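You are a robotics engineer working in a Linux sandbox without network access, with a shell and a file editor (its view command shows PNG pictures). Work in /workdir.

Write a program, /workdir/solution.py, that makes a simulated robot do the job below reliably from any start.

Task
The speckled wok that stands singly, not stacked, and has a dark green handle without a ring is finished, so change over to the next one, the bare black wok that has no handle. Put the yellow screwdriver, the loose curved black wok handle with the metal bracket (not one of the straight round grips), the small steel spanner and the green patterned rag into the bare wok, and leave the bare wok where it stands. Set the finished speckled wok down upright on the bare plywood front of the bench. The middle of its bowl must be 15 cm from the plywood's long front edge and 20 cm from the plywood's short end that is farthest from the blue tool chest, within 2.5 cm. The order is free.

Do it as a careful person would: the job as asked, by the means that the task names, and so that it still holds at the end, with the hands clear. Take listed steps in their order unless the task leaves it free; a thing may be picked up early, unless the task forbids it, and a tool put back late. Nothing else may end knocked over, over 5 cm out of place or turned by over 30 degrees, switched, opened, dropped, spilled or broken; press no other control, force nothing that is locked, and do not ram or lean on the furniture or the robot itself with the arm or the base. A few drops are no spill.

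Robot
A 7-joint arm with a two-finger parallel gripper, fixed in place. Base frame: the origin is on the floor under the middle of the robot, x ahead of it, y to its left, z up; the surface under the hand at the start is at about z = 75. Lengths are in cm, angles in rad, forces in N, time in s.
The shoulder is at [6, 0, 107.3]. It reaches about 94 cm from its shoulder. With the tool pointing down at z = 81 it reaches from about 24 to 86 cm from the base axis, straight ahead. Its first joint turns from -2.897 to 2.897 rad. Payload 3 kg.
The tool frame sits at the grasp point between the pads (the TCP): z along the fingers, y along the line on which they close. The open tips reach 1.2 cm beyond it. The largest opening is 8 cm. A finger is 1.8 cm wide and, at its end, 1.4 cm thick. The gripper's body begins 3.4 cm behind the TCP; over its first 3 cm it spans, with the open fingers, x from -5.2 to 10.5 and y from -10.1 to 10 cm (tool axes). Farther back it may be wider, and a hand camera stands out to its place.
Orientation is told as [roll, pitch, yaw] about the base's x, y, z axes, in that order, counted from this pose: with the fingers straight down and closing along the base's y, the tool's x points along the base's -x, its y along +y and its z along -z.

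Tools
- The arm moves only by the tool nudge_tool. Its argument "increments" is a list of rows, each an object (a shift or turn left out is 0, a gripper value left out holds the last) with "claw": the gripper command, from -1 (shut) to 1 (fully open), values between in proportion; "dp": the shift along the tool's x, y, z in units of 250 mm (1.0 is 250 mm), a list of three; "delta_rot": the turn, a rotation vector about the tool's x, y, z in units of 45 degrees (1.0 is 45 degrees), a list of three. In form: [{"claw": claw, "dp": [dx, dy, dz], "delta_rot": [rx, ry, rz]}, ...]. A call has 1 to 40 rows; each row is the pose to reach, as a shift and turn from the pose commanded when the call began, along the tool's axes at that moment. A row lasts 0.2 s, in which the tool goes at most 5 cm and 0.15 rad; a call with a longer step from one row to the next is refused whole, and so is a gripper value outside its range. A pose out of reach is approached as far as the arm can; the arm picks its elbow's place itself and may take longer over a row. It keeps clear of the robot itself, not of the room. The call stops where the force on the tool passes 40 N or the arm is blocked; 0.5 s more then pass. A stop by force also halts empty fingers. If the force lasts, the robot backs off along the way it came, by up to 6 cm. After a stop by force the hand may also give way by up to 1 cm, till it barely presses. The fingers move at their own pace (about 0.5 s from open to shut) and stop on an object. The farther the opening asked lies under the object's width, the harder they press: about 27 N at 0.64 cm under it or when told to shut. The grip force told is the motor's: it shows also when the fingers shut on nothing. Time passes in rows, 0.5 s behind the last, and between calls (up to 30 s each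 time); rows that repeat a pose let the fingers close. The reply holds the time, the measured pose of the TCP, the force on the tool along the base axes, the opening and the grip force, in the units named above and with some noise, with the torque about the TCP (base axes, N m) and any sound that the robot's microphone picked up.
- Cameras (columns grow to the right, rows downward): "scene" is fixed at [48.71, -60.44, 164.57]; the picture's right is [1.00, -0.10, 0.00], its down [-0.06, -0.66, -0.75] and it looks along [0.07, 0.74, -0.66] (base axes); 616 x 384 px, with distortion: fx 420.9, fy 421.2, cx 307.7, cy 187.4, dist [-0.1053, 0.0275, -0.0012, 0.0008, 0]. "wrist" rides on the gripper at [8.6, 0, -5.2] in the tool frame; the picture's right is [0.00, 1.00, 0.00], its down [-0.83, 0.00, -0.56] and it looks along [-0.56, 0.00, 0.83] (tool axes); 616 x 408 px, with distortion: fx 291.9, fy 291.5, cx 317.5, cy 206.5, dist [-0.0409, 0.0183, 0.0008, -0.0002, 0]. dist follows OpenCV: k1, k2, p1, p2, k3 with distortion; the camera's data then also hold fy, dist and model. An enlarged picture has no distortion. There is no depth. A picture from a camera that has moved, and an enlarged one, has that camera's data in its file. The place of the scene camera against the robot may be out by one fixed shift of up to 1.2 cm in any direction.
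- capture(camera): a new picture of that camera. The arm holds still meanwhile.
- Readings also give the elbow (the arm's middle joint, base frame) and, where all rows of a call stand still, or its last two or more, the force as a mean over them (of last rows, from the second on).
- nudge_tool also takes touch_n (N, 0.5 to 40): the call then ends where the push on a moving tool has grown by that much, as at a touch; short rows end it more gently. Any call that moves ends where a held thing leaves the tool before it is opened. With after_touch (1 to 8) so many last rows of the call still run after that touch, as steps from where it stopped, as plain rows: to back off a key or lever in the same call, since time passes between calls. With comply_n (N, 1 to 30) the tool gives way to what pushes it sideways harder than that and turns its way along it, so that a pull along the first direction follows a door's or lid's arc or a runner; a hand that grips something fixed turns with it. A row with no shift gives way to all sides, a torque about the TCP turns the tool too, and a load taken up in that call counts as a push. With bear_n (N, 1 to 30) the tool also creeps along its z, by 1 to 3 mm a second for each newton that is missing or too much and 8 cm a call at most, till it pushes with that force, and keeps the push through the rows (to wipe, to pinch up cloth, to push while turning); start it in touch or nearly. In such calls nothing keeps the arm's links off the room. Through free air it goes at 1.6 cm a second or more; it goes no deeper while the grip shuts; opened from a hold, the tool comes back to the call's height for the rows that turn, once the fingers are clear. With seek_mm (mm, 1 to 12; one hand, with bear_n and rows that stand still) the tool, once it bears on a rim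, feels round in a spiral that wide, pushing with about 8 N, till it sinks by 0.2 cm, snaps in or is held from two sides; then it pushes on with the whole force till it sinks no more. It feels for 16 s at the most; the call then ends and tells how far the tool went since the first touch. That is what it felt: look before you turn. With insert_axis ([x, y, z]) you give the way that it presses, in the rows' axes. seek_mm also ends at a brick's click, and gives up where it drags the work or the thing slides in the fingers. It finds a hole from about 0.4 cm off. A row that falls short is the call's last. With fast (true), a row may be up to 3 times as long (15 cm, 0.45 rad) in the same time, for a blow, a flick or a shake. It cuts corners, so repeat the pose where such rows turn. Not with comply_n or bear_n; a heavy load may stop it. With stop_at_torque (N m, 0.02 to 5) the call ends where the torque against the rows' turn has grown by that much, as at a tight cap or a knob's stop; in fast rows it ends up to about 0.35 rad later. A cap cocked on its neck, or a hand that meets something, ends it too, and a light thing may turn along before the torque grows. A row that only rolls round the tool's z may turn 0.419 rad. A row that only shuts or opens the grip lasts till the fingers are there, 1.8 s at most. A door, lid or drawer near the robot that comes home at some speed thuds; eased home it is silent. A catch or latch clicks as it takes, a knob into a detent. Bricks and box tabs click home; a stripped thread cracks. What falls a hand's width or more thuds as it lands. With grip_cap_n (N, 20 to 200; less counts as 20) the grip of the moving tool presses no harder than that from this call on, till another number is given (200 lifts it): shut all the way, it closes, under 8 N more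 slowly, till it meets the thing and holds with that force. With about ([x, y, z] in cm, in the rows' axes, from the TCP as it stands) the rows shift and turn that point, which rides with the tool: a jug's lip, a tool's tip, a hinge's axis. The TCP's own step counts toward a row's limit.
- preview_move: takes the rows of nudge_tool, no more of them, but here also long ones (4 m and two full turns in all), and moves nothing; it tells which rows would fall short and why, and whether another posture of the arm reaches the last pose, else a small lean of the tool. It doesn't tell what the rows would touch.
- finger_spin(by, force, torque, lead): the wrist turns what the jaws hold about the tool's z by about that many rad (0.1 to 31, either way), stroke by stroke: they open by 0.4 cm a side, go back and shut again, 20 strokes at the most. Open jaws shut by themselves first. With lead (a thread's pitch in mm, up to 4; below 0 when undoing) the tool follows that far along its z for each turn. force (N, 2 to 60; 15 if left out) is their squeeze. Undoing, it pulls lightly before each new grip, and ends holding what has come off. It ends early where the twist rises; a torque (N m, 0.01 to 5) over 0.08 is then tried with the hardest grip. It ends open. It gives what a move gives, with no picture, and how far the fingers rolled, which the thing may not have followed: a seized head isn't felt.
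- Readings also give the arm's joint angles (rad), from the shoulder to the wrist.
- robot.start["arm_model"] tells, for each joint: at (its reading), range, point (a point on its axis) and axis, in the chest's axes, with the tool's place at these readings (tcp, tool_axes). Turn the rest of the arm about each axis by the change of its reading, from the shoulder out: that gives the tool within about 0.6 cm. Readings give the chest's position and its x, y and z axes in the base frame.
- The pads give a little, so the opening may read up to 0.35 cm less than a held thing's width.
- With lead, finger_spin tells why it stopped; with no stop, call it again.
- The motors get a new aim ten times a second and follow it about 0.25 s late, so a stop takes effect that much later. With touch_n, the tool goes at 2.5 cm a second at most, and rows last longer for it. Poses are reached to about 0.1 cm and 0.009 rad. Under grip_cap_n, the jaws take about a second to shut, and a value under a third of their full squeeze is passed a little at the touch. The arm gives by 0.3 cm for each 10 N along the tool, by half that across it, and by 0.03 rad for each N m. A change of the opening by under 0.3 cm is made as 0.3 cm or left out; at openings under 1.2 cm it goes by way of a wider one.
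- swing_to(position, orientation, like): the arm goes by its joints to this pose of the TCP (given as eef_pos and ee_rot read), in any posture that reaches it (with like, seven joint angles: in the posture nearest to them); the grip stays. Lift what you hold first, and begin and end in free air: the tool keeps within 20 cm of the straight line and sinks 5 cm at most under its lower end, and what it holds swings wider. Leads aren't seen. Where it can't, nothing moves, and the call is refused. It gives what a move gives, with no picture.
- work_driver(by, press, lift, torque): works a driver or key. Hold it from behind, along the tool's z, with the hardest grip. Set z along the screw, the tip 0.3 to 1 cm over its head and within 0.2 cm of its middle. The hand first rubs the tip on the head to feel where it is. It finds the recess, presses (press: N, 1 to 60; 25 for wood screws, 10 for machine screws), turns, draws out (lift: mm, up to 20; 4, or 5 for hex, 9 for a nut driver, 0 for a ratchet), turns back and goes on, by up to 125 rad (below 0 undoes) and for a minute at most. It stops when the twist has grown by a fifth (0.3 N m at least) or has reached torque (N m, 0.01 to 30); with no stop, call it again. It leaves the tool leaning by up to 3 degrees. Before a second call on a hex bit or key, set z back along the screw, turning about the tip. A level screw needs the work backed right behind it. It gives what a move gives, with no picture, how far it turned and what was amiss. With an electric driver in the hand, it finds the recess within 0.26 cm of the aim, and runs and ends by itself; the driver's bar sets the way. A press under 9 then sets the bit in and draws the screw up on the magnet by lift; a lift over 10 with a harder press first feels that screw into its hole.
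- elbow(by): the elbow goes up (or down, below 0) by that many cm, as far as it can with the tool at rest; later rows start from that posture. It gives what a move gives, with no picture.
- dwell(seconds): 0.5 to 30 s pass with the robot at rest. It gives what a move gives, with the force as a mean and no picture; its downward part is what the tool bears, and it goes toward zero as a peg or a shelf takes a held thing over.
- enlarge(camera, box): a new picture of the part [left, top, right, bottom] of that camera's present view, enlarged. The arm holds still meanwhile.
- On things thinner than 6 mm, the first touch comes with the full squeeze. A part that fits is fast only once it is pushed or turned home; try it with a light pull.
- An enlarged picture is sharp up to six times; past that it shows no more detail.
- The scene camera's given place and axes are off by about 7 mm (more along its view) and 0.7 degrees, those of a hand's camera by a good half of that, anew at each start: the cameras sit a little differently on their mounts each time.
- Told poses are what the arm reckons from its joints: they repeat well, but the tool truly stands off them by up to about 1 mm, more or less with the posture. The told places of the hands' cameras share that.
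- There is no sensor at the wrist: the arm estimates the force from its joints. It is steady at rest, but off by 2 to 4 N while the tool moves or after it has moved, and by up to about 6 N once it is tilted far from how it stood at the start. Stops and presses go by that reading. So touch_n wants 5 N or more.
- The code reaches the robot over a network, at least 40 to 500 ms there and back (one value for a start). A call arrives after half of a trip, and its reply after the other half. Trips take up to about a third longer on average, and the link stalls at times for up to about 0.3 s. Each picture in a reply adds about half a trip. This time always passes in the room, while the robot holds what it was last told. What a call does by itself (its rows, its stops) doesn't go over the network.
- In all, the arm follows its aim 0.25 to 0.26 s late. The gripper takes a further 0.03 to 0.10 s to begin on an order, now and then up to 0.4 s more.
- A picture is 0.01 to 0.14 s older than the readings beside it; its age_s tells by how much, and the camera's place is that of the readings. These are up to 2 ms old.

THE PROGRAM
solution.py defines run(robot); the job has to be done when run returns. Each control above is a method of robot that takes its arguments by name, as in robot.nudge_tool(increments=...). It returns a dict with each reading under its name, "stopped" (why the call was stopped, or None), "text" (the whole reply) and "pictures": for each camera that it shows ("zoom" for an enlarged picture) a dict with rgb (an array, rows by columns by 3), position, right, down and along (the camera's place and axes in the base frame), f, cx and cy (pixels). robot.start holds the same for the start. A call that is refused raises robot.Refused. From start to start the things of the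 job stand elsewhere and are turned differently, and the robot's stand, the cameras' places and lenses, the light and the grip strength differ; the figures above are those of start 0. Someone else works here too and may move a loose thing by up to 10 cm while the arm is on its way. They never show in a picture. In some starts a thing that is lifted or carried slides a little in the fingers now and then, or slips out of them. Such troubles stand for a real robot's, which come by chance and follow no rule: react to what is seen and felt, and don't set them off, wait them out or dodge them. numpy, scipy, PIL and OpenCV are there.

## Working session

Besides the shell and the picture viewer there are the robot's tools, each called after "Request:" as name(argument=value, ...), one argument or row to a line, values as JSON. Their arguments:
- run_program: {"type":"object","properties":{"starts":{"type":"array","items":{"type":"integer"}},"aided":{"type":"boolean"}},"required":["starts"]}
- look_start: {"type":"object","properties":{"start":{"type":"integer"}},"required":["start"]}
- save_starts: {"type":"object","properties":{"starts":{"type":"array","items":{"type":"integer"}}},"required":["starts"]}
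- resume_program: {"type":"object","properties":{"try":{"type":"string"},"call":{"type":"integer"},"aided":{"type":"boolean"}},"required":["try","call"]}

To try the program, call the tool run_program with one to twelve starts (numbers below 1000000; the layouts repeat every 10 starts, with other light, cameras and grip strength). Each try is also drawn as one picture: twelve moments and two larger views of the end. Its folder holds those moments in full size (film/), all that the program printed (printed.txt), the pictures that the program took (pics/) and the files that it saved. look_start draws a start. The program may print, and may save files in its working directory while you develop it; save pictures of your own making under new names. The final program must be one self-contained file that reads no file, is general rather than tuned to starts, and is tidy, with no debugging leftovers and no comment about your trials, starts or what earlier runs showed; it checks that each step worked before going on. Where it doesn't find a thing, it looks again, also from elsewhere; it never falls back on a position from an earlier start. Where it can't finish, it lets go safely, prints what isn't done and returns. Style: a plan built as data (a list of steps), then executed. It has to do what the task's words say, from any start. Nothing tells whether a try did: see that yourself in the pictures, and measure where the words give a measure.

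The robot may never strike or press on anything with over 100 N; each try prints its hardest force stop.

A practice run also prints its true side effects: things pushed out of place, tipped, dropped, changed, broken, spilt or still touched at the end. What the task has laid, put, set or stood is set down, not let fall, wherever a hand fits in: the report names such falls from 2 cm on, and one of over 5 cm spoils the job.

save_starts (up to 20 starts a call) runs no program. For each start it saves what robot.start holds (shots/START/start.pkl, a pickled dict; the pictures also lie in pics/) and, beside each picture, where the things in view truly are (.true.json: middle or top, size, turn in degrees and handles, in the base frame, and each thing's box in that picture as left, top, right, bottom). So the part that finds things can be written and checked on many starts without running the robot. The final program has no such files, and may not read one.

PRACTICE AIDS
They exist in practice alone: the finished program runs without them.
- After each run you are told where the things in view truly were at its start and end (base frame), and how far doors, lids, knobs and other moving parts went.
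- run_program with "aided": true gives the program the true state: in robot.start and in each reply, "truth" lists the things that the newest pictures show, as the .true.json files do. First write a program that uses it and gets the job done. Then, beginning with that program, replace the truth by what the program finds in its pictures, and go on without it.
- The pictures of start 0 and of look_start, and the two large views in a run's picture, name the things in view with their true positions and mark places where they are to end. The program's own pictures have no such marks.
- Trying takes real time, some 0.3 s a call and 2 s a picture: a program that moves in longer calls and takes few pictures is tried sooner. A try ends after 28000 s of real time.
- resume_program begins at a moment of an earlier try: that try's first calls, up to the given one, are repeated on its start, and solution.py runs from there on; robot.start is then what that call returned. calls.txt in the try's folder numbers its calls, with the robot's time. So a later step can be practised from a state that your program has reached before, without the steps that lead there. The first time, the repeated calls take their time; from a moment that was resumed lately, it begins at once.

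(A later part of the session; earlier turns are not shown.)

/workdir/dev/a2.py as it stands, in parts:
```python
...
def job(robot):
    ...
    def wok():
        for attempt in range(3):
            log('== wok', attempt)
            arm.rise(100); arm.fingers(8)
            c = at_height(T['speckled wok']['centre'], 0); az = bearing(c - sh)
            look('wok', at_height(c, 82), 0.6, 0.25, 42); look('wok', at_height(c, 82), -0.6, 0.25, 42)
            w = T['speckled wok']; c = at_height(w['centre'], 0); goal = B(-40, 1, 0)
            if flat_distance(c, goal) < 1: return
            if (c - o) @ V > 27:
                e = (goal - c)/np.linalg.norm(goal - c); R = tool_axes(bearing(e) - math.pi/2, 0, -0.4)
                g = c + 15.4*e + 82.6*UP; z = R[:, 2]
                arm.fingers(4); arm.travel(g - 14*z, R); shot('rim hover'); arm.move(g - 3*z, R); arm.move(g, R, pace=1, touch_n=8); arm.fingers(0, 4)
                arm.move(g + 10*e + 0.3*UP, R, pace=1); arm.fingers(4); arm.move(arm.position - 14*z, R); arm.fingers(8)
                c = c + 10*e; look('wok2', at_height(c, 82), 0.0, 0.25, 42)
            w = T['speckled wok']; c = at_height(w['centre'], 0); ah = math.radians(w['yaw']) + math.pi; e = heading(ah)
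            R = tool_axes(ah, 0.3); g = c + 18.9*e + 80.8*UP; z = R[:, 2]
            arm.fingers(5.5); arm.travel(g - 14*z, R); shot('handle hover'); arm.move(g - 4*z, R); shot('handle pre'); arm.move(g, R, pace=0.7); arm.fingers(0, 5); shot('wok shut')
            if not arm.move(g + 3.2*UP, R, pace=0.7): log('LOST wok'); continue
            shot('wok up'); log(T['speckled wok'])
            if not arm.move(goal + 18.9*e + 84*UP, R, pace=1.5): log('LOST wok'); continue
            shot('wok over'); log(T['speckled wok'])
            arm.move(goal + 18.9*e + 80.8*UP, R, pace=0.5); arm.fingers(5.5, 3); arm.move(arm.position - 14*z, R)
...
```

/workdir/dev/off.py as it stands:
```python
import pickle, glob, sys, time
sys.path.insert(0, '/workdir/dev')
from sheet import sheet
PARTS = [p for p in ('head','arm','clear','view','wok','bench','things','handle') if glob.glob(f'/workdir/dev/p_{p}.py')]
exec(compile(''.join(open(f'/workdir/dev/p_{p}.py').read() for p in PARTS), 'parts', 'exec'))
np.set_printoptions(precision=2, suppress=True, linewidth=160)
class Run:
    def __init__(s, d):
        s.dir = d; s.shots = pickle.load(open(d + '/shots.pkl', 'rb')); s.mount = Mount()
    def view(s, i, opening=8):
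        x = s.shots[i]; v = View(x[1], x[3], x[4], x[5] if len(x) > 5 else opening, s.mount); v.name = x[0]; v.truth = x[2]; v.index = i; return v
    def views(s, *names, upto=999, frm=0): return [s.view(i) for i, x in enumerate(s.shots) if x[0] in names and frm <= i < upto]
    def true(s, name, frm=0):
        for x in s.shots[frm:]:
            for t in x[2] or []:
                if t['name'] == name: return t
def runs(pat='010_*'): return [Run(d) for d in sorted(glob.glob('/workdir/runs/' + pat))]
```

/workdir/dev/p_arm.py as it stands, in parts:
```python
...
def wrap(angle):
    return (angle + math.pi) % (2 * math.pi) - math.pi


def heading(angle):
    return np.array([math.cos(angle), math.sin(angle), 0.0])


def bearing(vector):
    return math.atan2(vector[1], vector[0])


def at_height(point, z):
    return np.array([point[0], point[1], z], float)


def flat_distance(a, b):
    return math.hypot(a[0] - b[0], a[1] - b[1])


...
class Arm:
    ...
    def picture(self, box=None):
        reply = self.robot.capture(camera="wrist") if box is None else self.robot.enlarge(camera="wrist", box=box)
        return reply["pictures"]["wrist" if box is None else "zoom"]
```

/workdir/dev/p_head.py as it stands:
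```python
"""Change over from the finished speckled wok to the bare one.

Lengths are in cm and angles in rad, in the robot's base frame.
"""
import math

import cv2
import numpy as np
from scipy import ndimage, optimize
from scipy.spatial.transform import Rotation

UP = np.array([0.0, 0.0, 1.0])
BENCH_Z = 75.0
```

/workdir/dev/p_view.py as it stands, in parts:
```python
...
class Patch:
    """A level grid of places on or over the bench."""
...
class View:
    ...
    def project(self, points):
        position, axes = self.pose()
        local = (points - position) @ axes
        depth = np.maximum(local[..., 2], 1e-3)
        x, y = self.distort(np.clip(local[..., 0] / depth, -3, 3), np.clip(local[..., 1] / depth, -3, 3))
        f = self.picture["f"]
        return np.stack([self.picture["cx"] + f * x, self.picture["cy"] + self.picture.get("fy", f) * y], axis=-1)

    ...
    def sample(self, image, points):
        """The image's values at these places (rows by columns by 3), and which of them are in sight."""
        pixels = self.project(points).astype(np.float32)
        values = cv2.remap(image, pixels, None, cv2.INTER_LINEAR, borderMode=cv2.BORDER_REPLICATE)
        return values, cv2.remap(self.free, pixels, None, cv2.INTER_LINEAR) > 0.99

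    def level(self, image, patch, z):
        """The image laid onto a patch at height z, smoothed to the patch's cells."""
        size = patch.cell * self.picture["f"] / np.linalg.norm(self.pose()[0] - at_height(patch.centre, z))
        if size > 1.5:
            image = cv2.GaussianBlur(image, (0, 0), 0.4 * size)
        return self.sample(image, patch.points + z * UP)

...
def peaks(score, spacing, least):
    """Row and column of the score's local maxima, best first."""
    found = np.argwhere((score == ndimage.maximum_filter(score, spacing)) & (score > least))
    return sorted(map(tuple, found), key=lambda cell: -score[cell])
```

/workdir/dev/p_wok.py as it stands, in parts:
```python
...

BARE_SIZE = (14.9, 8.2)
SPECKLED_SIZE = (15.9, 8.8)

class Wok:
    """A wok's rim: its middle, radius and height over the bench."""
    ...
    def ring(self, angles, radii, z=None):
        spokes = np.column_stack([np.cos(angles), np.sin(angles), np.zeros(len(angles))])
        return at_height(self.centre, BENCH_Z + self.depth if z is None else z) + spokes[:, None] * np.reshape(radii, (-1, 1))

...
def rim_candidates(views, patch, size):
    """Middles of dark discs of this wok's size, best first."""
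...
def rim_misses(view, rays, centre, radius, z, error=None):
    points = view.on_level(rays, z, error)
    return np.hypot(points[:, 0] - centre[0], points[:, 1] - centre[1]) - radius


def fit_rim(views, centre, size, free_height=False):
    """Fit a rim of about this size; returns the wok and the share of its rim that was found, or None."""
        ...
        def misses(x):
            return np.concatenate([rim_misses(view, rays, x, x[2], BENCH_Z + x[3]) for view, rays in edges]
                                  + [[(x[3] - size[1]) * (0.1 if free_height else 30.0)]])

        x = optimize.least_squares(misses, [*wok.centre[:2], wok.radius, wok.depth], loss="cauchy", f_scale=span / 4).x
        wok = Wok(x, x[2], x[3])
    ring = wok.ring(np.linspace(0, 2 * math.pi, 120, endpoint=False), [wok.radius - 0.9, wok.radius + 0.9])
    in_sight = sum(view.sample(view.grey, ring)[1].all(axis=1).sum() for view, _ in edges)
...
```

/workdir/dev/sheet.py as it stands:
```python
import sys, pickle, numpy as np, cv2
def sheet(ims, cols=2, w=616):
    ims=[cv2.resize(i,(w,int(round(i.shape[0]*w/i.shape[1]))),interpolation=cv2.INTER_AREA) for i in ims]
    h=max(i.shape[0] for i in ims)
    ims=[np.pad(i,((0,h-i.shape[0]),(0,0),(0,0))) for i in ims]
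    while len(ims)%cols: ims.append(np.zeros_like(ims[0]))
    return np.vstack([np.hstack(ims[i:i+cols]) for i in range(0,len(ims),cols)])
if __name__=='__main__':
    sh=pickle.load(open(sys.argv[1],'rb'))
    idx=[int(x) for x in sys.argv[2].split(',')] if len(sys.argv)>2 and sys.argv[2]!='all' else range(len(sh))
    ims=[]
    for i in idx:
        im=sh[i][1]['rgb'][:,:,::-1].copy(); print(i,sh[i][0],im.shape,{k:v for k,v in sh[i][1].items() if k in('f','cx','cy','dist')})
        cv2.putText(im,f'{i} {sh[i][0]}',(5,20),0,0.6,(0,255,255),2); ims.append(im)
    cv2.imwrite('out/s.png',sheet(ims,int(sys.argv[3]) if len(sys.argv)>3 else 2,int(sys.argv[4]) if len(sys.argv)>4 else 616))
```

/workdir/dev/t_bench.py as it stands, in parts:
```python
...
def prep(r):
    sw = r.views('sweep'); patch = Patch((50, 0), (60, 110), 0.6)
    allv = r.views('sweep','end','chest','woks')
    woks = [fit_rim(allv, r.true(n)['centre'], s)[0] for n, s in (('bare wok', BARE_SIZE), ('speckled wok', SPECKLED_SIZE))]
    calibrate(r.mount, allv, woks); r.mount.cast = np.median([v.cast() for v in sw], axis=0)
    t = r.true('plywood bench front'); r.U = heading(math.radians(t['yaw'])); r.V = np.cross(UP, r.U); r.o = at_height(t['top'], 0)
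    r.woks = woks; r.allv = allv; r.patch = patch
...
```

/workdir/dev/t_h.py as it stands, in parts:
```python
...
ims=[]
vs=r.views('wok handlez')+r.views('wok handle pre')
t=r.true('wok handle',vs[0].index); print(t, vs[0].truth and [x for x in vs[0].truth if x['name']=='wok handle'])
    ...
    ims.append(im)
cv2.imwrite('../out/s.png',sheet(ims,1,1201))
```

```bash
cd /workdir/dev && sed -i 's/(red < -0.14) \& (blue > 0.08)/(red < -0.11) \& (blue > 0.06) \& (blue - red > 0.24)/' p_bench.py && cat >> p_wok.py <<'E'


def find_handle(views, wok):
    """The bearing of a dark handle that stands out from the wok's rim, and how plainly it shows (0 to 1)."""
    angles = np.arange(0, 2 * math.pi, 0.008)
    radii = wok.radius + np.arange(3.0, 16.0, 0.5)
    sideways = np.column_stack([-np.sin(angles), np.cos(angles), np.zeros(len(angles))])[:, None]
    spine = wok.ring(angles, radii, BENCH_Z + wok.depth - 1.4)
    contrast, counts = np.zeros((2, len(angles))), np.zeros((2, len(angles)))
    for view in views:
        grey = cv2.GaussianBlur(view.grey, (0, 0), 1.0)
        for index, side in enumerate((-1, 1)):
            inner, inner_seen = view.sample(grey, spine + side * 0.8 * sideways)
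            outer, outer_seen = view.sample(grey, spine + side * 1.9 * sideways)
            seen = inner_seen & outer_seen
            contrast[index] += (np.clip((outer - inner) / 0.5, -1, 1) * seen).sum(axis=1)
            counts[index] += seen.sum(axis=1)
    score = ndimage.gaussian_filter1d((contrast / np.maximum(counts, len(radii))).min(axis=0), 1.5, mode="wrap")
    return wrap(angles[score.argmax()]), score.max()
E
cat > t_wok2.py <<'E'
from t_bench import *
for r in runs():
    prep(r); print(r.dir[-7:], r.mount.error)
    err = r.mount.error.copy()
    for label, e, vs in (('sweep uncal', np.zeros(6), r.views('sweep')), ('all uncal', np.zeros(6), r.allv), ('all cal', err, r.allv)):
        r.mount.error = e; print(' ', label); t0 = time.time()
        cands = []
        for size in (BARE_SIZE, SPECKLED_SIZE):
            for c in rim_candidates(vs, r.patch, size):
                if all(flat_distance(c, k) > 6 for k in cands): cands.append(c)
        for c in cands:
            out = []
            for size in (BARE_SIZE, SPECKLED_SIZE, (15.9, 10.5)):
                f = fit_rim(vs, c, size)
                out.append('-' if f is None else f'r{f[0].radius:.2f} s{f[1]:.2f}')
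            f = fit_rim(vs, c, SPECKLED_SIZE, True) or fit_rim(vs, c, BARE_SIZE, True)
            if f: a, s = find_handle(vs, f[0]); out.append(f'free r{f[0].radius:.2f} d{f[0].depth:.2f} s{f[1]:.2f} handle {math.degrees(wrap(a - math.radians(r.true("speckled wok")["yaw"]) - math.pi)):.1f} {s:.2f}')
            print('    ', np.round([(c - r.o) @ r.U, (c - r.o) @ r.V]), out)
E
python3 t_wok2.py
```

```text
_start1 [ 0.24 -0.39  0.1  -0.   -0.01  0.01]
  sweep uncal
     [1. 2.] ['r14.86 s0.97', 'r14.87 s0.97', 'r15.05 s0.31', 'free r14.87 d7.78 s0.98 handle -95.1 0.19']
     [-30.  33.] ['r15.92 s0.99', 'r15.76 s1.02', 'r15.26 s1.01', 'free r15.81 d8.60 s1.00 handle 3.5 0.11']
     [ 6. 50.] ['-', '-', '-']
     [-65.  44.] ['-', '-', '-']
     [-19. -38.] ['-', '-', '-']
  all uncal
     [1. 2.] ['r14.86 s0.80', 'r14.86 s0.79', 'r14.88 s0.72', 'free r14.86 d7.75 s0.80 handle -120.7 0.21']
     [-30.  33.] ['r15.80 s0.79', 'r15.79 s0.78', 'r15.79 s0.78', 'free r15.80 d8.45 s0.79 handle 12.2 0.23']
     [-45.  72.] ['-', 'r14.78 s0.23', 'r13.93 s0.25', 'free r13.40 d12.08 s0.27 handle 62.6 0.20']
     [-45.  64.] ['-', 'r15.47 s0.20', '-', 'free r12.96 d15.98 s0.22 handle 74.1 0.19']
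     [-63.  44.] ['r16.30 s0.50', 'r16.21 s0.56', 'r15.54 s0.68', 'free r15.43 d10.75 s0.69 handle -179.6 0.17']
  all cal
     [0. 1.] ['r14.82 s0.95', 'r14.82 s0.95', 'r14.95 s0.39', 'free r14.82 d7.87 s0.95 handle -94.6 0.27']
     [-30.  33.] ['r15.79 s1.00', 'r15.79 s1.00', 'r15.79 s1.00', 'free r15.79 d8.46 s1.00 handle 11.7 0.20']
     [-45.  72.] ['r13.88 s0.21', 'r14.35 s0.27', 'r13.75 s0.27', 'free r13.90 d10.58 s0.27 handle 62.1 0.20']
     [-44.  64.] ['-', 'r15.79 s0.21', '-', 'free r13.46 d14.50 s0.22 handle -135.0 0.18']
     [-63.  44.] ['r16.24 s0.61', 'r16.02 s0.64', 'r15.43 s0.69', 'free r15.48 d10.26 s0.72 handle 179.9 0.19']
_start2 [-0.05 -0.42  0.12 -0.   -0.    0.  ]
  sweep uncal
     [-0.  2.] ['r14.84 s0.95', 'r14.57 s0.68', '-', 'free r14.85 d7.60 s0.99 handle -122.1 0.21']
     [-31.  33.] ['r15.80 s0.97', 'r15.82 s0.99', 'r15.18 s0.59', 'free r15.82 d8.13 s0.99 handle 3.2 0.20']
     [-58.  37.] ['-', '-', '-']
     [-63.  43.] ['r14.65 s0.78', 'r15.17 s0.69', 'r16.34 s0.77', 'free r14.92 d7.84 s0.75 handle 49.9 0.26']
  all uncal
     [0. 2.] ['r14.86 s0.80', 'r14.86 s0.80', 'r15.31 s0.43', 'free r14.86 d7.52 s0.81 handle -106.1 0.37']
     [-31.  33.] ['r15.81 s0.90', 'r15.78 s0.87', 'r15.78 s0.86', 'free r15.78 d8.33 s0.88 handle -91.4 0.16']
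     [-62.  44.] ['r15.67 s0.68', 'r15.68 s0.68', 'r15.66 s0.65', 'free r15.68 d9.63 s0.69 handle -179.9 0.18']
     [-42.  70.] ['-', '-', '-', 'free r13.21 d15.46 s0.25 handle 57.7 0.19']
  all cal
     [0. 2.] ['r14.83 s0.95', 'r14.83 s0.95', 'r15.18 s0.41', 'free r14.83 d7.69 s0.95 handle -106.1 0.37']
     [-31.  33.] ['r15.75 s1.00', 'r15.74 s1.00', 'r15.75 s1.00', 'free r15.75 d8.36 s1.00 handle -91.0 0.17']
     [-62.  44.] ['r15.59 s0.54', 'r15.46 s0.76', 'r15.43 s0.73', 'free r15.46 d9.92 s0.76 handle 51.3 0.16']
     [-42.  70.] ['r14.20 s0.21', '-', 'r15.24 s0.17', 'free r13.80 d13.26 s0.25 handle 58.2 0.18']
_start4 [-0.24  0.47 -0.12  0.   -0.    0.  ]
  sweep uncal
     [0. 1.] ['r14.65 s0.98', 'r14.65 s0.96', 'r15.25 s0.37', 'free r14.65 d8.00 s0.97 handle -141.9 0.10']
     [-30.  32.] ['r15.62 s0.98', 'r15.54 s0.97', 'r15.71 s0.43', 'free r15.62 d8.54 s0.99 handle 3.5 0.30']
     [-58.  36.] ['-', '-', '-']
     [ 6. 50.] ['-', '-', '-']
     [65. 35.] ['-', '-', '-']
  all uncal
     [0. 1.] ['r14.66 s0.82', 'r14.66 s0.81', 'r15.16 s0.42', 'free r14.66 d7.99 s0.82 handle -106.2 0.26']
     [-30.  32.] ['r15.70 s0.96', 'r15.73 s0.95', 'r15.73 s0.95', 'free r15.73 d8.12 s0.95 handle 13.2 0.12']
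     [-45.  62.] ['-', 'r15.52 s0.20', '-', 'free r14.61 d11.39 s0.19 handle 58.1 0.14']
     [20. 57.] ['-', '-', '-']
     [-63.  44.] ['r16.03 s0.68', 'r15.62 s0.76', 'r15.42 s0.73', 'free r15.62 d9.61 s0.77 handle -179.5 0.13']
  all cal
     [0. 1.] ['r14.74 s0.93', 'r14.74 s0.93', 'r15.23 s0.38', 'free r14.74 d7.99 s0.93 handle -106.6 0.25']
     [-30.  33.] ['r15.70 s1.00', 'r15.69 s1.00', 'r15.69 s1.00', 'free r15.69 d8.37 s1.00 handle 13.2 0.12']
     [-45.  62.] ['-', '-', '-', 'free r13.40 d15.16 s0.21 handle 73.7 0.20']
     [-62.  45.] ['r16.03 s0.61', 'r15.58 s0.74', 'r15.40 s0.74', 'free r15.56 d9.72 s0.75 handle 120.9 0.12']
     [20. 57.] ['-', '-', '-']
_start6 [ 0.24 -0.19 -0.17 -0.    0.    0.01]
  sweep uncal
     [0. 1.] ['r14.72 s0.69', 'r14.54 s0.59', 'r15.13 s0.33', 'free r14.67 d8.34 s0.59 handle -95.5 0.13']
     [-30.  33.] ['r15.75 s1.00', 'r15.56 s1.02', 'r15.07 s1.02', 'free r15.51 d8.96 s1.02 handle 3.9 0.19']
     [ 7. 50.] ['-', '-', '-']
     [-63.  43.] ['-', '-', '-']
  all uncal
     [1. 2.] ['r14.73 s0.64', 'r14.71 s0.65', 'r15.35 s0.32', 'free r14.72 d8.34 s0.65 handle -120.3 0.24']
     [-30.  33.] ['r15.56 s0.70', 'r15.57 s0.71', 'r14.97 s0.49', 'free r15.55 d8.87 s0.71 handle -16.2 0.10']
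     [-63.  45.] ['r16.24 s0.52', 'r15.36 s0.59', 'r15.78 s0.58', 'free r15.36 d11.02 s0.59 handle -68.5 0.12']
     [-49.  64.] ['-', '-', '-']
  all cal
     [0. 1.] ['r14.77 s0.98', 'r14.77 s0.98', 'r15.09 s0.42', 'free r14.77 d8.20 s0.98 handle -120.7 0.23']
     [-30.  33.] ['r15.66 s1.00', 'r15.66 s1.00', 'r15.66 s1.00', 'free r15.66 d8.79 s1.00 handle -15.8 0.11']
     [-63.  45.] ['r16.22 s0.57', 'r15.39 s0.72', 'r15.46 s0.73', 'free r15.40 d10.56 s0.72 handle -172.7 0.15']
     [-49.  64.] ['-', '-', '-']
_start7 [-0.13  0.65  0.2   0.   -0.01 -0.  ]
  sweep uncal
     [-0.  1.] ['r14.65 s0.77', 'r14.49 s0.79', 'r16.94 s0.23', 'free r14.54 d8.60 s0.72 handle -105.6 0.23']
     [-30.  32.] ['r15.34 s0.68', 'r15.40 s0.68', 'r15.13 s0.56', 'free r15.33 d9.02 s0.69 handle 11.9 0.20']
     [-63.  43.] ['-', 'r15.07 s0.68', '-', 'free r14.17 d7.70 s0.73 handle 122.8 0.19']
     [-59.  37.] ['-', '-', '-']
  all uncal
     [-30.  32.] ['r15.67 s0.70', 'r15.65 s0.70', 'r15.65 s0.70', 'free r15.66 d8.24 s0.70 handle -179.4 0.12']
     [-0.  1.] ['r14.62 s0.54', 'r14.62 s0.54', 'r14.69 s0.40', 'free r14.80 d7.77 s0.56 handle -106.6 0.38']
     [-62.  44.] ['r15.50 s0.43', 'r15.40 s0.70', 'r15.42 s0.71', 'free r15.40 d10.58 s0.70 handle 121.4 0.17']
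     [-44.  70.] ['-', '-', 'r14.91 s0.22', 'free r15.21 d8.65 s0.24 handle 59.6 0.21']
  all cal
     [-30.  33.] ['r15.65 s1.00', 'r15.65 s1.00', 'r15.65 s1.00', 'free r15.65 d8.45 s1.00 handle 12.8 0.12']
     [0. 2.] ['r14.77 s0.92', 'r14.78 s0.92', 'r15.18 s0.40', 'free r14.78 d7.98 s0.92 handle -106.1 0.42']
     [-62.  45.] ['r15.47 s0.60', 'r15.52 s0.81', 'r15.46 s0.78', 'free r15.52 d9.74 s0.82 handle 121.0 0.20']
     [-44.  71.] ['-', 'r15.15 s0.20', 'r14.56 s0.20', 'free r14.32 d11.29 s0.22 handle 60.5 0.22']
```

```bash
cd /workdir/dev && cat > t_h2.py <<'E'
from t_bench import *
ims=[]
for r in runs()[:2]:
  prep(r)
  for v in r.views('wok')[:2]+r.views('wok2')+r.views('handle hover'):
    t=r.true('speckled wok',v.index); print(t, [x for x in v.truth if x['name']=='wok handle'])
    p=Patch(at_height(t['centre'],0)+24*heading(math.radians(t['yaw'])+math.pi),(14,6),0.04,math.radians(t['yaw'])+math.pi)
    im,seen=v.level(v.picture['rgb'][:,:,::-1].copy(),p,82.0)
    im=(255*(im/255.)**0.7).astype(np.uint8)
    for x in range(-14,15,2):
        cv2.putText(im,str(x+24),(350+x*25-8,18),0,0.45,(0,255,255),1)
        for y in range(-4,5,2): cv2.circle(im,(350+x*25,150+25*y),1+(y==0),(0,255,255),-1)
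    ims.append(im)
cv2.imwrite('../out/s.png',sheet(ims,2,701))
E
python3 t_h2.py
```

```text
{'name': 'speckled wok', 'centre': [45.2, 66.1, 79.4], 'size': [31.8, 31.8, 8.8], 'yaw': -29.0, 'tilt': 0, 'foot_top_z': [75.0, 83.8]} [{'name': 'wok handle', 'centre': [65.8, 48.2, 80.2], 'size': [18.9, 4.7, 6.0], 'yaw': -133.0, 'tilt': 14, 'foot_top_z': [75.1, 85.3], 'handles': [[66.7, 48.8, 81.8]]}, {'name': 'wok handle', 'centre': [24.2, 77.9, 81.1], 'size': [18.9, 4.7, 6.1], 'yaw': -29.0, 'tilt': 12, 'foot_top_z': [76.1, 86.1], 'handles': [[23.4, 78.4, 82.6]]}]
{'name': 'speckled wok', 'centre': [45.2, 66.1, 79.4], 'size': [31.8, 31.8, 8.8], 'yaw': -29.0, 'tilt': 0, 'foot_top_z': [75.0, 83.8]} [{'name': 'wok handle', 'centre': [65.8, 48.2, 80.2], 'size': [18.9, 4.7, 6.0], 'yaw': -133.0, 'tilt': 14, 'foot_top_z': [75.1, 85.3], 'handles': [[66.7, 48.8, 81.8]]}, {'name': 'wok handle', 'centre': [24.2, 77.9, 81.1], 'size': [18.9, 4.7, 6.1], 'yaw': -29.0, 'tilt': 12, 'foot_top_z': [76.1, 86.1], 'handles': [[23.4, 78.4, 82.6]]}]
{'name': 'speckled wok', 'centre': [35.9, 61.8, 79.4], 'size': [31.8, 31.8, 8.8], 'yaw': -27.0, 'tilt': 0, 'foot_top_z': [75.0, 83.8]} [{'name': 'wok handle', 'centre': [65.8, 48.2, 80.2], 'size': [18.9, 4.7, 6.0], 'yaw': -133.0, 'tilt': 14, 'foot_top_z': [75.1, 85.3], 'handles': [[66.7, 48.8, 81.8]]}, {'name': 'wok handle', 'centre': [14.3, 72.5, 81.1], 'size': [18.9, 4.7, 6.1], 'yaw': -26.0, 'tilt': 12, 'foot_top_z': [76.1, 86.1], 'handles': [[13.4, 72.9, 82.6]]}]
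{'name': 'speckled wok', 'centre': [35.9, 61.8, 79.4], 'size': [31.8, 31.8, 8.8], 'yaw': -27.0, 'tilt': 0, 'foot_top_z': [75.0, 83.8]} [{'name': 'wok handle', 'centre': [65.8, 48.2, 80.2], 'size': [18.9, 4.7, 6.0], 'yaw': -133.0, 'tilt': 14, 'foot_top_z': [75.1, 85.3], 'handles': [[66.7, 48.8, 81.8]]}, {'name': 'wok handle', 'centre': [14.3, 72.5, 81.1], 'size': [18.9, 4.7, 6.1], 'yaw': -26.0, 'tilt': 12, 'foot_top_z': [76.1, 86.1], 'handles': [[13.4, 72.9, 82.6]]}]
{'name': 'speckled wok', 'centre': [66.1, -38.1, 79.4], 'size': [31.8, 31.8, 8.8], 'yaw': -119.0, 'tilt': 0, 'foot_top_z': [75.0, 83.8]} [{'name': 'wok handle', 'centre': [48.2, -58.8, 80.2], 'size': [18.9, 4.7, 6.0], 'yaw': 137.0, 'tilt': 14, 'foot_top_z': [75.1, 85.3], 'handles': [[48.8, -59.6, 81.8]]}, {'name': 'wok handle', 'centre': [77.9, -17.2, 81.1], 'size': [18.9, 4.7, 6.1], 'yaw': -119.0, 'tilt': 12, 'foot_top_z': [76.1, 86.1], 'handles': [[78.4, -16.3, 82.6]]}]
{'name': 'speckled wok', 'centre': [66.1, -38.1, 79.4], 'size': [31.8, 31.8, 8.8], 'yaw': -119.0, 'tilt': 0, 'foot_top_z': [75.0, 83.8]} [{'name': 'wok handle', 'centre': [48.2, -58.8, 80.2], 'size': [18.9, 4.7, 6.0], 'yaw': 137.0, 'tilt': 14, 'foot_top_z': [75.1, 85.3], 'handles': [[48.8, -59.6, 81.8]]}, {'name': 'wok handle', 'centre': [77.9, -17.2, 81.1], 'size': [18.9, 4.7, 6.1], 'yaw': -119.0, 'tilt': 12, 'foot_top_z': [76.1, 86.1], 'handles': [[78.4, -16.3, 82.6]]}]
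{'name': 'speckled wok', 'centre': [61.8, -28.8, 79.4], 'size': [31.8, 31.8, 8.8], 'yaw': -117.0, 'tilt': 0, 'foot_top_z': [75.0, 83.8]} [{'name': 'wok handle', 'centre': [48.2, -58.8, 80.2], 'size': [18.9, 4.7, 6.0], 'yaw': 137.0, 'tilt': 14, 'foot_top_z': [75.1, 85.3], 'handles': [[48.8, -59.6, 81.8]]}, {'name': 'wok handle', 'centre': [72.5, -7.3, 81.1], 'size': [18.9, 4.7, 6.1], 'yaw': -116.0, 'tilt': 12, 'foot_top_z': [76.1, 86.1], 'handles': [[73.0, -6.4, 82.6]]}]
{'name': 'speckled wok', 'centre': [61.8, -28.8, 79.4], 'size': [31.8, 31.8, 8.8], 'yaw': -117.0, 'tilt': 0, 'foot_top_z': [75.0, 83.8]} [{'name': 'wok handle', 'centre': [48.2, -58.8, 80.2], 'size': [18.9, 4.7, 6.0], 'yaw': 137.0, 'tilt': 14, 'foot_top_z': [75.1, 85.3], 'handles': [[48.8, -59.6, 81.8]]}, {'name': 'wok handle', 'centre': [72.5, -7.3, 81.1], 'size': [18.9, 4.7, 6.1], 'yaw': -116.0, 'tilt': 12, 'foot_top_z': [76.1, 86.1], 'handles': [[73.0, -6.4, 82.6]]}]
```

View /workdir/out/s.png

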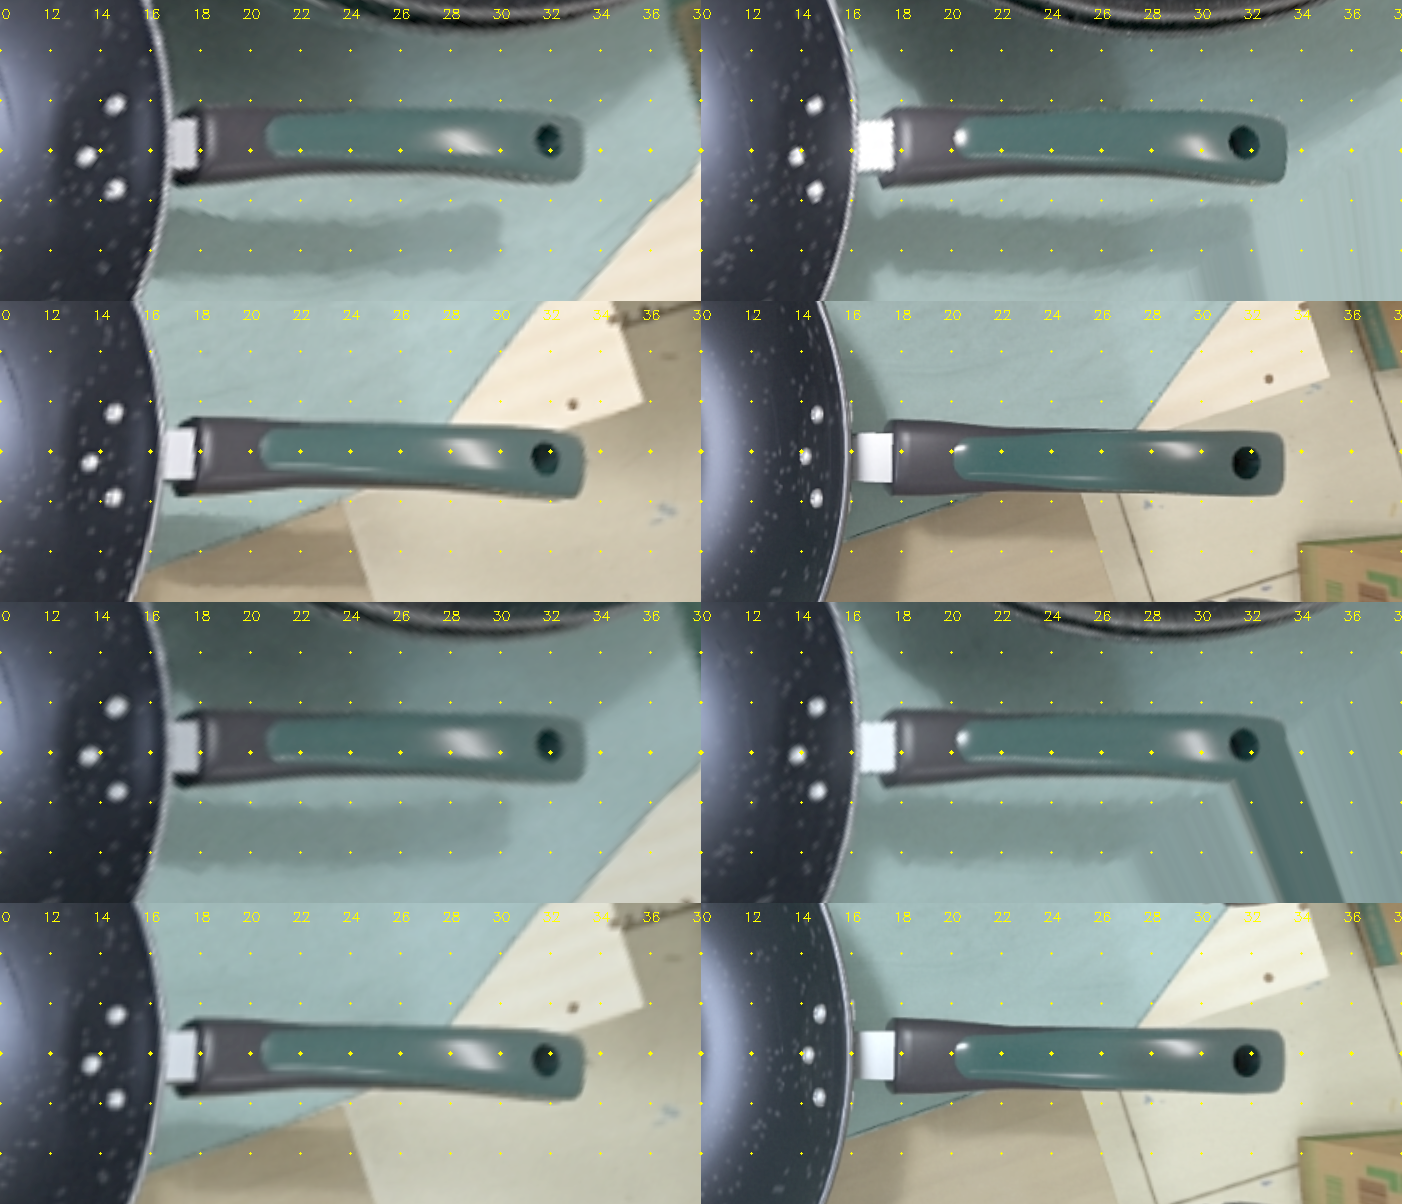

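```bash
cd /workdir/dev && python3 - <<'E'
s=open('p_wok.py').read()
s=s[:s.index('\n\ndef find_handle')]
s=s.replace('BARE_SIZE = (14.9, 8.2)\nSPECKLED_SIZE = (15.9, 8.8)','BARE_SIZE = (14.8, 8.0)\nSPECKLED_SIZE = (15.7, 8.5)')
s=s.replace('''            return np.concatenate([rim_misses(view, rays, x, x[2], BENCH_Z + x[3]) for view, rays in edges]
                                  + [[(x[3] - size[1]) * (0.1 if free_height else 30.0)]])

        x = optimize.least_squares(misses, [*wok.centre[:2], wok.radius, wok.depth], loss="cauchy", f_scale=span / 4).x
        wok = Wok(x, x[2], x[3])
''','''            z = BENCH_Z + size[1] + free_height * x[3]
            return np.concatenate([rim_misses(view, rays, x, x[2], z) for view, rays in edges] + [0.1 * x[3:]])

        guess = [*wok.centre[:2], wok.radius, wok.depth - size[1]]
        x = optimize.least_squares(misses, guess, loss="cauchy", f_scale=span / 4).x
        wok = Wok(x, x[2], size[1] + x[3])
''')
open('p_wok.py','w').write(s)
s=open('p_head.py').read().replace('from scipy import ndimage, optimize','from scipy import fft, ndimage, optimize')
open('p_head.py','w').write(s)
s=open('off.py').read().replace("'view','wok','bench','things','handle'","'view','outline','wok','bench','things'")
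open('off.py','w').write(s)
E
cat > p_outline.py <<'E'


# ------------------------------------------------------------------ outlines

class Outline:
    """The edges by which a thing is known from above. A pose is x, y, z, yaw and slope."""

    def __init__(self, strokes):
        """Each stroke is a weight and a line through corners; a weight below zero tells where no edge should be."""
        points, ways, weights = [], [], []
        for weight, corners in strokes:
            corners = np.array(corners, float)
            for start, step in zip(corners, np.diff(corners, axis=0)):
                length = np.linalg.norm(step)
                count = math.ceil(length / 0.6)
                points += [start + step * (index + 0.5) / count for index in range(count)]
                ways += [step / length] * count
                weights += [weight * length / count] * count
        self.points, self.ways, self.weights = np.array(points), np.array(ways), np.array(weights)
        self.weights /= self.weights[self.weights > 0].sum()

    def laid(self, poses):
        turns = Rotation.from_euler("ZY", poses[:, 3:]).as_matrix().transpose(0, 2, 1)
        return poses[:, None, :3] + self.points @ turns, self.ways @ turns


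def circle(x, z, radius, first=0.0, last=2 * math.pi):
    return [(x + radius * math.cos(angle), radius * math.sin(angle), z) for angle in np.linspace(first, last, 9)]


def both_sides(weight, corners):
    return [(weight, corners), (weight, [(x, -y, z) for x, y, z in corners])]


def edge_field(logs, sigma):
    """Crisp edges as complex numbers: up to about 1 in size, at twice the angle of the edge's normal."""
    smooth = cv2.GaussianBlur(logs, (0, 0), sigma)
    slope = (cv2.Sobel(smooth, -1, 1, 0) + 1j * cv2.Sobel(smooth, -1, 0, 1)) * np.float32(sigma / 3.2)
    energy = (np.abs(slope) ** 2).mean(axis=2)
    around = cv2.GaussianBlur(energy, (0, 0), 2.5 * sigma)
    return (slope ** 2).mean(axis=2) / (0.6 * energy + around + 0.05 ** 2)


def rater(outline, views, place, blur):
    """A function that tells for many poses near `place` how well the outline lies on the views' edges."""
    fields = []
    for view in views:
        sigma = max(0.8, blur * view.picture["f"] / np.linalg.norm(view.pose()[0] - place))
        field = edge_field(view.logs, sigma) * cv2.erode(view.free, np.ones((5, 5)))
        fields.append(np.dstack([field.real, field.imag]).astype(np.float32))

    def rate(poses):
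        points, ways = outline.laid(poses)
        total, sight = 0.0, 0.0
        for view, field in zip(views, fields):
            values, seen = view.sample(field, points)
            way = (view.project(points + 0.1 * ways) - view.project(points)) @ [1, 1j]
            match = -((values @ [1, -1j]) * way ** 2).real / (np.abs(way) ** 2 + 1e-9)
            total = total + (np.where(outline.weights > 0, match, np.maximum(match, 0)) * seen) @ outline.weights
            sight = sight + seen @ np.maximum(outline.weights, 0)
        return total / np.maximum(sight, 0.85)

    return rate


def scan(outline, views, patch, heights, turns, count):
    """Rough poses of the outline within the patch, best first."""
    shape = [fft.next_fast_len(size + int(10 / patch.cell)) for size in patch.shape]
    spectra = []
    for z in heights:
        total, sight = np.zeros(patch.shape, np.complex64), np.zeros(patch.shape, np.float32)
        for view in views:
            logs, seen = view.level(view.logs, patch, z)
            seen = ndimage.binary_erosion(seen, iterations=2)
            total += edge_field(logs, 0.8) * seen
            sight += seen
        spectra.append(fft.fft2(total / np.maximum(sight, 1), shape))
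    spectra = np.array(spectra)
    best, found = np.full(patch.shape, -1.0), np.zeros(patch.shape + (2,))
    for turn in turns:
        points, ways = (array[0] for array in outline.laid(np.array([[0, 0, 0, turn - patch.turn, 0]])))
        kernel = np.zeros(shape, np.complex64)
        columns, rows = np.round(points[:, :2] / patch.cell).astype(int).T
        np.add.at(kernel, (rows, columns), -outline.weights * (ways[:, :2] @ [1, 1j]) ** 2)
        scores = fft.ifft2(spectra * fft.fft2(kernel).conj()).real[:, :patch.shape[0], :patch.shape[1]]
        for z, score in zip(heights, scores):
            found[score > best] = z, turn
            best = np.maximum(best, score)
    return [np.array([*patch.points[cell][:2], *found[cell], 0.0])
            for cell in peaks(best, int(2.5 / patch.cell), 0.1)[:count]]


def settle(outline, views, seeds, spread):
    """The best fit near any of these poses, and its score."""
    random, poses, scores = np.random.default_rng(0), np.array(seeds), None
    for blur, share, kept in ((0.2, 1.0, 3), (0.09, 0.35, 1)):
        rate, fits = rater(outline, views, poses[0, :3], blur), []
        for pose in poses:
            width = share * np.array(spread)
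            for _ in range(6):
                tries = pose + width * random.normal(size=(160, 5))
                good = tries[np.argsort(-rate(tries))[:16]]
                pose, width = good.mean(axis=0), 0.4 * width + 0.6 * good.std(axis=0)
            fits.append(pose)
        scores = rate(np.array(fits))
        poses = np.array(fits)[np.argsort(-scores)[:kept]]
    return poses[0], scores.max()
E
cat > p_things.py <<'E'


# -------------------------------------------------------------------- things

SPANNER = Outline(both_sides(1.0, [(-3.9, 0.33, 0), (3.7, 0.42, 0)]) + both_sides(-0.5, [(5.9, 0.4, 0), (9.5, 0.4, 0)])
                  + both_sides(-0.5, [(-5.9, 0.35, 0), (-9.5, 0.35, 0)]) + both_sides(-0.3, [(-4, 1.5, 0), (4, 1.5, 0)])
                  + [(1.5, circle(-4.65, 0, 0.62, 0.8, 5.5)), (1.5, circle(4.5, 0, 0.78, -2.3, 2.3))])
GRIP_STROKES = (both_sides(1.0, [(-9.3, 1.2, -1.4), (-7.4, 1.25, -0.9), (-4, 1.23, 0), (0, 1.23, 0.2), (3, 1.3, -0.1),
                                 (6.3, 1.55, -0.9)])
                + both_sides(3.0, [(-9.5, 0, -1.2), (-9.5, 1.0, -1.2)]) + [(2.0, circle(-7.55, -0.6, 0.6))]
                + both_sides(3.0, [(6.45, 0, -0.5), (6.45, 0.95, -0.5), (8.1, 0.95, -0.5)]))
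HANDLE = Outline(GRIP_STROKES + both_sides(3.0, [(8.1, 0, -0.5), (8.1, 2.3, -0.5)])
                 + both_sides(1.5, [(8.8, 2.2, -1.4), (9.7, 0.3, -2.8)]))
GRIP = Outline(GRIP_STROKES)
E
cat > t_out.py <<'E'
from t_bench import *
def show(o, v, pose, half=12):
    pts,_=o.laid(pose[None]); im=v.picture['rgb'][:,:,::-1].copy()
    for p,w in zip(v.project(pts[0]),o.weights): cv2.circle(im,tuple(np.round(p).astype(int)),1,(0,255,255) if w>0 else (0,0,255),-1)
    return im
def err(pose,t): 
    d=pose[:3]-np.array(t['centre']); e=heading(math.radians(t['yaw'])); return f"along {d@e:.2f} side {d@np.cross(UP,e):.2f} z {pose[2]:.2f} yaw {math.degrees(wrap(pose[3]-math.radians(t['yaw']))):.1f} slope {pose[4]:.2f}"
if __name__=='__main__':
  ims=[]
  for r in runs():
    prep(r); print(r.dir[-7:])
    yu=bearing(r.U)
    for name,o,sets,hs,sp in (('spanner',SPANNER,[(r.allv,Patch(r.o+14*r.V,(62,30),0.25,yu)),(r.views('spannerz')[:2],None)],[75.35],[.3,.3,0,.05,0]),
                         ('wok handle',HANDLE,[(r.allv,Patch(r.o+30*r.V,(40,25),0.3,yu)),(r.views('wok handlez')[:2],None),(r.views('wok handle')[:2],None)],np.arange(77,85,1.5),[.4,.4,.7,.05,.08])):
        for vs,p in sets:
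            t=r.true(name,vs[0].index) if name=='spanner' else r.true(name,r.views('wok handlez')[0].index)
            if p is None: p=Patch(np.array(t['centre'])+[2,1,0],18,0.25)
            t0=time.time(); seeds=scan(o,vs,p,hs,np.arange(0,2*math.pi,0.07),6); t1=time.time()
            res=[settle(o,vs,[s],sp) for s in seeds]
            print(' ',name,len(vs),f'{t1-t0:.1f}s {time.time()-t1:.1f}s',[(round(flat_distance(q,t['centre']),1),round(s,2)) for q,s in res], err(max(res,key=lambda x:x[1])[0],t))
        ims.append(show(o,vs[0],max(res,key=lambda x:x[1])[0]))
  cv2.imwrite('../out/s.png',sheet(ims[:4],2,616))
E
time python3 t_out.py
```

```text
_start1
  spanner 8 0.4s 3.0s [(0.1, np.float64(0.38)), (40.7, np.float64(0.31)), (35.0, np.float64(0.32)), (42.8, np.float64(0.3)), (50.2, np.float64(0.32)), (78.9, np.float64(0.17))] along 0.11 side -0.08 z 75.35 yaw -0.2 slope 0.00
  spanner 2 0.1s 0.9s [(0.1, np.float64(0.6)), (10.4, np.float64(0.29)), (11.9, np.float64(0.2)), (8.6, np.float64(0.3)), (14.4, np.float64(0.28)), (7.5, np.float64(0.27))] along -0.03 side -0.06 z 75.35 yaw 177.8 slope 0.00
  wok handle 8 0.6s 2.9s [(8.9, np.float64(0.3)), (7.0, np.float64(0.35)), (9.1, np.float64(0.23)), (4.9, np.float64(0.3)), (13.0, np.float64(0.26)), (0.3, np.float64(0.41))] along 0.04 side 0.31 z 81.80 yaw -1.1 slope 0.03
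  wok handle 2 0.3s 0.9s [(0.2, np.float64(0.57)), (9.4, np.float64(0.43)), (8.0, np.float64(0.38)), (6.3, np.float64(0.39)), (10.8, np.float64(0.35)), (7.3, np.float64(0.33))] along -0.04 side 0.22 z 82.04 yaw -1.6 slope 0.01
  wok handle 2 0.3s 0.9s [(0.2, np.float64(0.54)), (7.5, np.float64(0.34)), (8.1, np.float64(0.3)), (5.5, np.float64(0.3)), (6.9, np.float64(0.34)), (5.1, np.float64(0.37))] along -0.01 side 0.23 z 82.05 yaw -1.4 slope 0.01
_start2
  spanner 8 0.4s 3.2s [(0.1, np.float64(0.44)), (30.7, np.float64(0.3)), (50.5, np.float64(0.38)), (51.6, np.float64(0.36)), (77.0, np.float64(0.27)), (32.7, np.float64(0.31))] along 0.07 side 0.11 z 75.35 yaw -0.2 slope 0.00
  spanner 2 0.1s 0.8s [(0.0, np.float64(0.55)), (17.4, np.float64(0.31)), (11.9, np.float64(0.34)), (11.0, np.float64(0.29)), (15.5, np.float64(0.21)), (10.1, np.float64(0.26))] along 0.01 side 0.00 z 75.35 yaw -179.4 slope 0.00
  wok handle 8 0.7s 3.2s [(8.5, np.float64(0.3)), (12.4, np.float64(0.28)), (4.6, np.float64(0.32)), (7.4, np.float64(0.26)), (9.8, np.float64(0.24)), (4.4, np.float64(0.32))] along 2.80 side 3.44 z 84.78 yaw 178.3 slope 0.04
  wok handle 2 0.3s 0.9s [(0.0, np.float64(0.55)), (8.7, np.float64(0.43)), (8.1, np.float64(0.4)), (5.2, np.float64(0.39)), (5.4, np.float64(0.33)), (10.6, np.float64(0.35))] along 0.00 side -0.04 z 81.94 yaw -1.5 slope 0.01
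  wok handle 2 0.2s 0.8s [(0.0, np.float64(0.52)), (8.7, np.float64(0.38)), (5.7, np.float64(0.41)), (5.4, np.float64(0.29)), (7.0, np.float64(0.33)), (8.3, np.float64(0.3))] along 0.02 side 0.01 z 81.96 yaw -1.3 slope 0.01
_start4
  spanner 8 0.4s 3.2s [(0.3, np.float64(0.39)), (46.3, np.float64(0.26)), (39.6, np.float64(0.34)), (24.9, np.float64(0.3)), (41.6, np.float64(0.32)), (41.6, np.float64(0.32))] along 0.18 side -0.18 z 75.35 yaw -0.4 slope 0.00
  spanner 2 0.1s 0.8s [(0.2, np.float64(0.52)), (20.7, np.float64(0.31)), (17.2, np.float64(0.32)), (21.7, np.float64(0.3)), (19.0, np.float64(0.31)), (11.2, np.float64(0.17))] along 0.14 side -0.16 z 75.35 yaw -0.6 slope 0.00
  wok handle 8 0.7s 2.9s [(9.0, np.float64(0.28)), (7.3, np.float64(0.36)), (10.2, np.float64(0.25)), (4.9, np.float64(0.32)), (10.7, np.float64(0.26)), (6.2, np.float64(0.25))] along 0.35 side 7.30 z 80.28 yaw 176.6 slope -0.01
  wok handle 2 0.3s 0.8s [(0.3, np.float64(0.57)), (7.5, np.float64(0.4)), (9.4, np.float64(0.42)), (6.6, np.float64(0.43)), (5.5, np.float64(0.41)), (8.6, np.float64(0.38))] along -0.06 side 0.34 z 82.13 yaw -1.4 slope -0.01
  wok handle 2 0.2s 0.7s [(0.3, np.float64(0.52)), (9.0, np.float64(0.41)), (5.8, np.float64(0.36)), (7.5, np.float64(0.35)), (9.6, np.float64(0.38)), (10.7, np.float64(0.39))] along -0.05 side 0.33 z 82.04 yaw -1.3 slope -0.00
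_start6
  spanner 7 0.4s 2.8s [(0.3, np.float64(0.41)), (28.5, np.float64(0.29)), (30.5, np.float64(0.3)), (24.8, np.float64(0.34)), (32.3, np.float64(0.33)), (26.9, np.float64(0.29))] along 0.13 side -0.23 z 75.35 yaw 0.3 slope 0.00
  spanner 2 0.1s 0.9s [(0.1, np.float64(0.58)), (12.5, np.float64(0.45)), (13.5, np.float64(0.43)), (11.3, np.float64(0.27)), (9.0, np.float64(0.34)), (12.9, np.float64(0.29))] along 0.00 side -0.05 z 75.35 yaw 177.9 slope 0.00
  wok handle 7 0.7s 3.0s [(8.3, np.float64(0.3)), (6.9, np.float64(0.35)), (9.8, np.float64(0.27)), (10.7, np.float64(0.31)), (10.4, np.float64(0.25)), (4.6, np.float64(0.33))] along 0.34 side 6.89 z 80.37 yaw 177.7 slope -0.01
  wok handle 2 0.3s 0.9s [(0.1, np.float64(0.55)), (10.3, np.float64(0.38)), (7.3, np.float64(0.38)), (10.7, np.float64(0.35)), (8.3, np.float64(0.38)), (9.4, np.float64(0.4))] along -0.10 side 0.01 z 82.09 yaw -1.3 slope 0.00
  wok handle 2 0.3s 0.8s [(0.1, np.float64(0.5)), (5.7, np.float64(0.37)), (8.2, np.float64(0.32)), (3.2, np.float64(0.33)), (6.7, np.float64(0.33)), (5.3, np.float64(0.31))] along -0.08 side 0.01 z 82.01 yaw -1.1 slope -0.00
_start7
  spanner 8 0.4s 2.9s [(41.4, np.float64(0.33)), (96.5, np.float64(0.26)), (35.7, np.float64(0.32)), (95.0, np.float64(0.24)), (93.8, np.float64(0.24)), (58.4, np.float64(0.37))] along -55.56 side 18.13 z 75.35 yaw -144.2 slope 0.00
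  spanner 2 0.1s 0.9s [(0.2, np.float64(0.37)), (18.7, np.float64(0.29)), (14.6, np.float64(0.41)), (16.4, np.float64(0.24)), (16.5, np.float64(0.22)), (15.2, np.float64(0.25))] along -13.32 side -6.00 z 75.35 yaw 120.5 slope 0.00
  wok handle 8 0.7s 2.9s [(8.9, np.float64(0.29)), (6.8, np.float64(0.39)), (10.1, np.float64(0.29)), (8.6, np.float64(0.27)), (8.2, np.float64(0.28)), (4.7, np.float64(0.3))] along 0.69 side 6.79 z 80.76 yaw 179.6 slope 0.01
  wok handle 2 0.3s 0.8s [(0.1, np.float64(0.56)), (9.0, np.float64(0.46)), (7.4, np.float64(0.37)), (6.7, np.float64(0.35)), (8.7, np.float64(0.4)), (4.9, np.float64(0.37))] along 0.02 side 0.13 z 82.19 yaw -1.1 slope -0.01
  wok handle 2 0.3s 0.8s [(0.1, np.float64(0.5)), (4.9, np.float64(0.37)), (7.7, np.float64(0.37)), (7.2, np.float64(0.33)), (5.8, np.float64(0.35)), (7.9, np.float64(0.28))] along 0.04 side 0.14 z 82.11 yaw -1.1 slope -0.01
real	0m53.766s
user	0m51.947s
sys	0m2.871s
```

```bash
cd /workdir/dev && cat > t_f.py <<'E'
from t_bench import *
import colorsys
ims=[]
R=runs()
for r,nm,k in ((R[4],'spannerz',0),(R[4],'spannerz',1),(R[4],'wok handlez',0)):
    prep(r); v=r.views(nm)[k]
    ims.append(v.picture['rgb'][:,:,::-1].copy())
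    f=edge_field(v.logs,1.5)
    hsv=np.dstack([(np.angle(f)%(2*np.pi))*90/np.pi,np.full(f.shape,200),np.clip(np.abs(f)*255,0,255)]).astype(np.uint8)
    ims.append(cv2.cvtColor(hsv,cv2.COLOR_HSV2BGR))
cv2.imwrite('../out/s.png',sheet(ims,2,616))
E
python3 t_f.py
```

```text
(no output)
```

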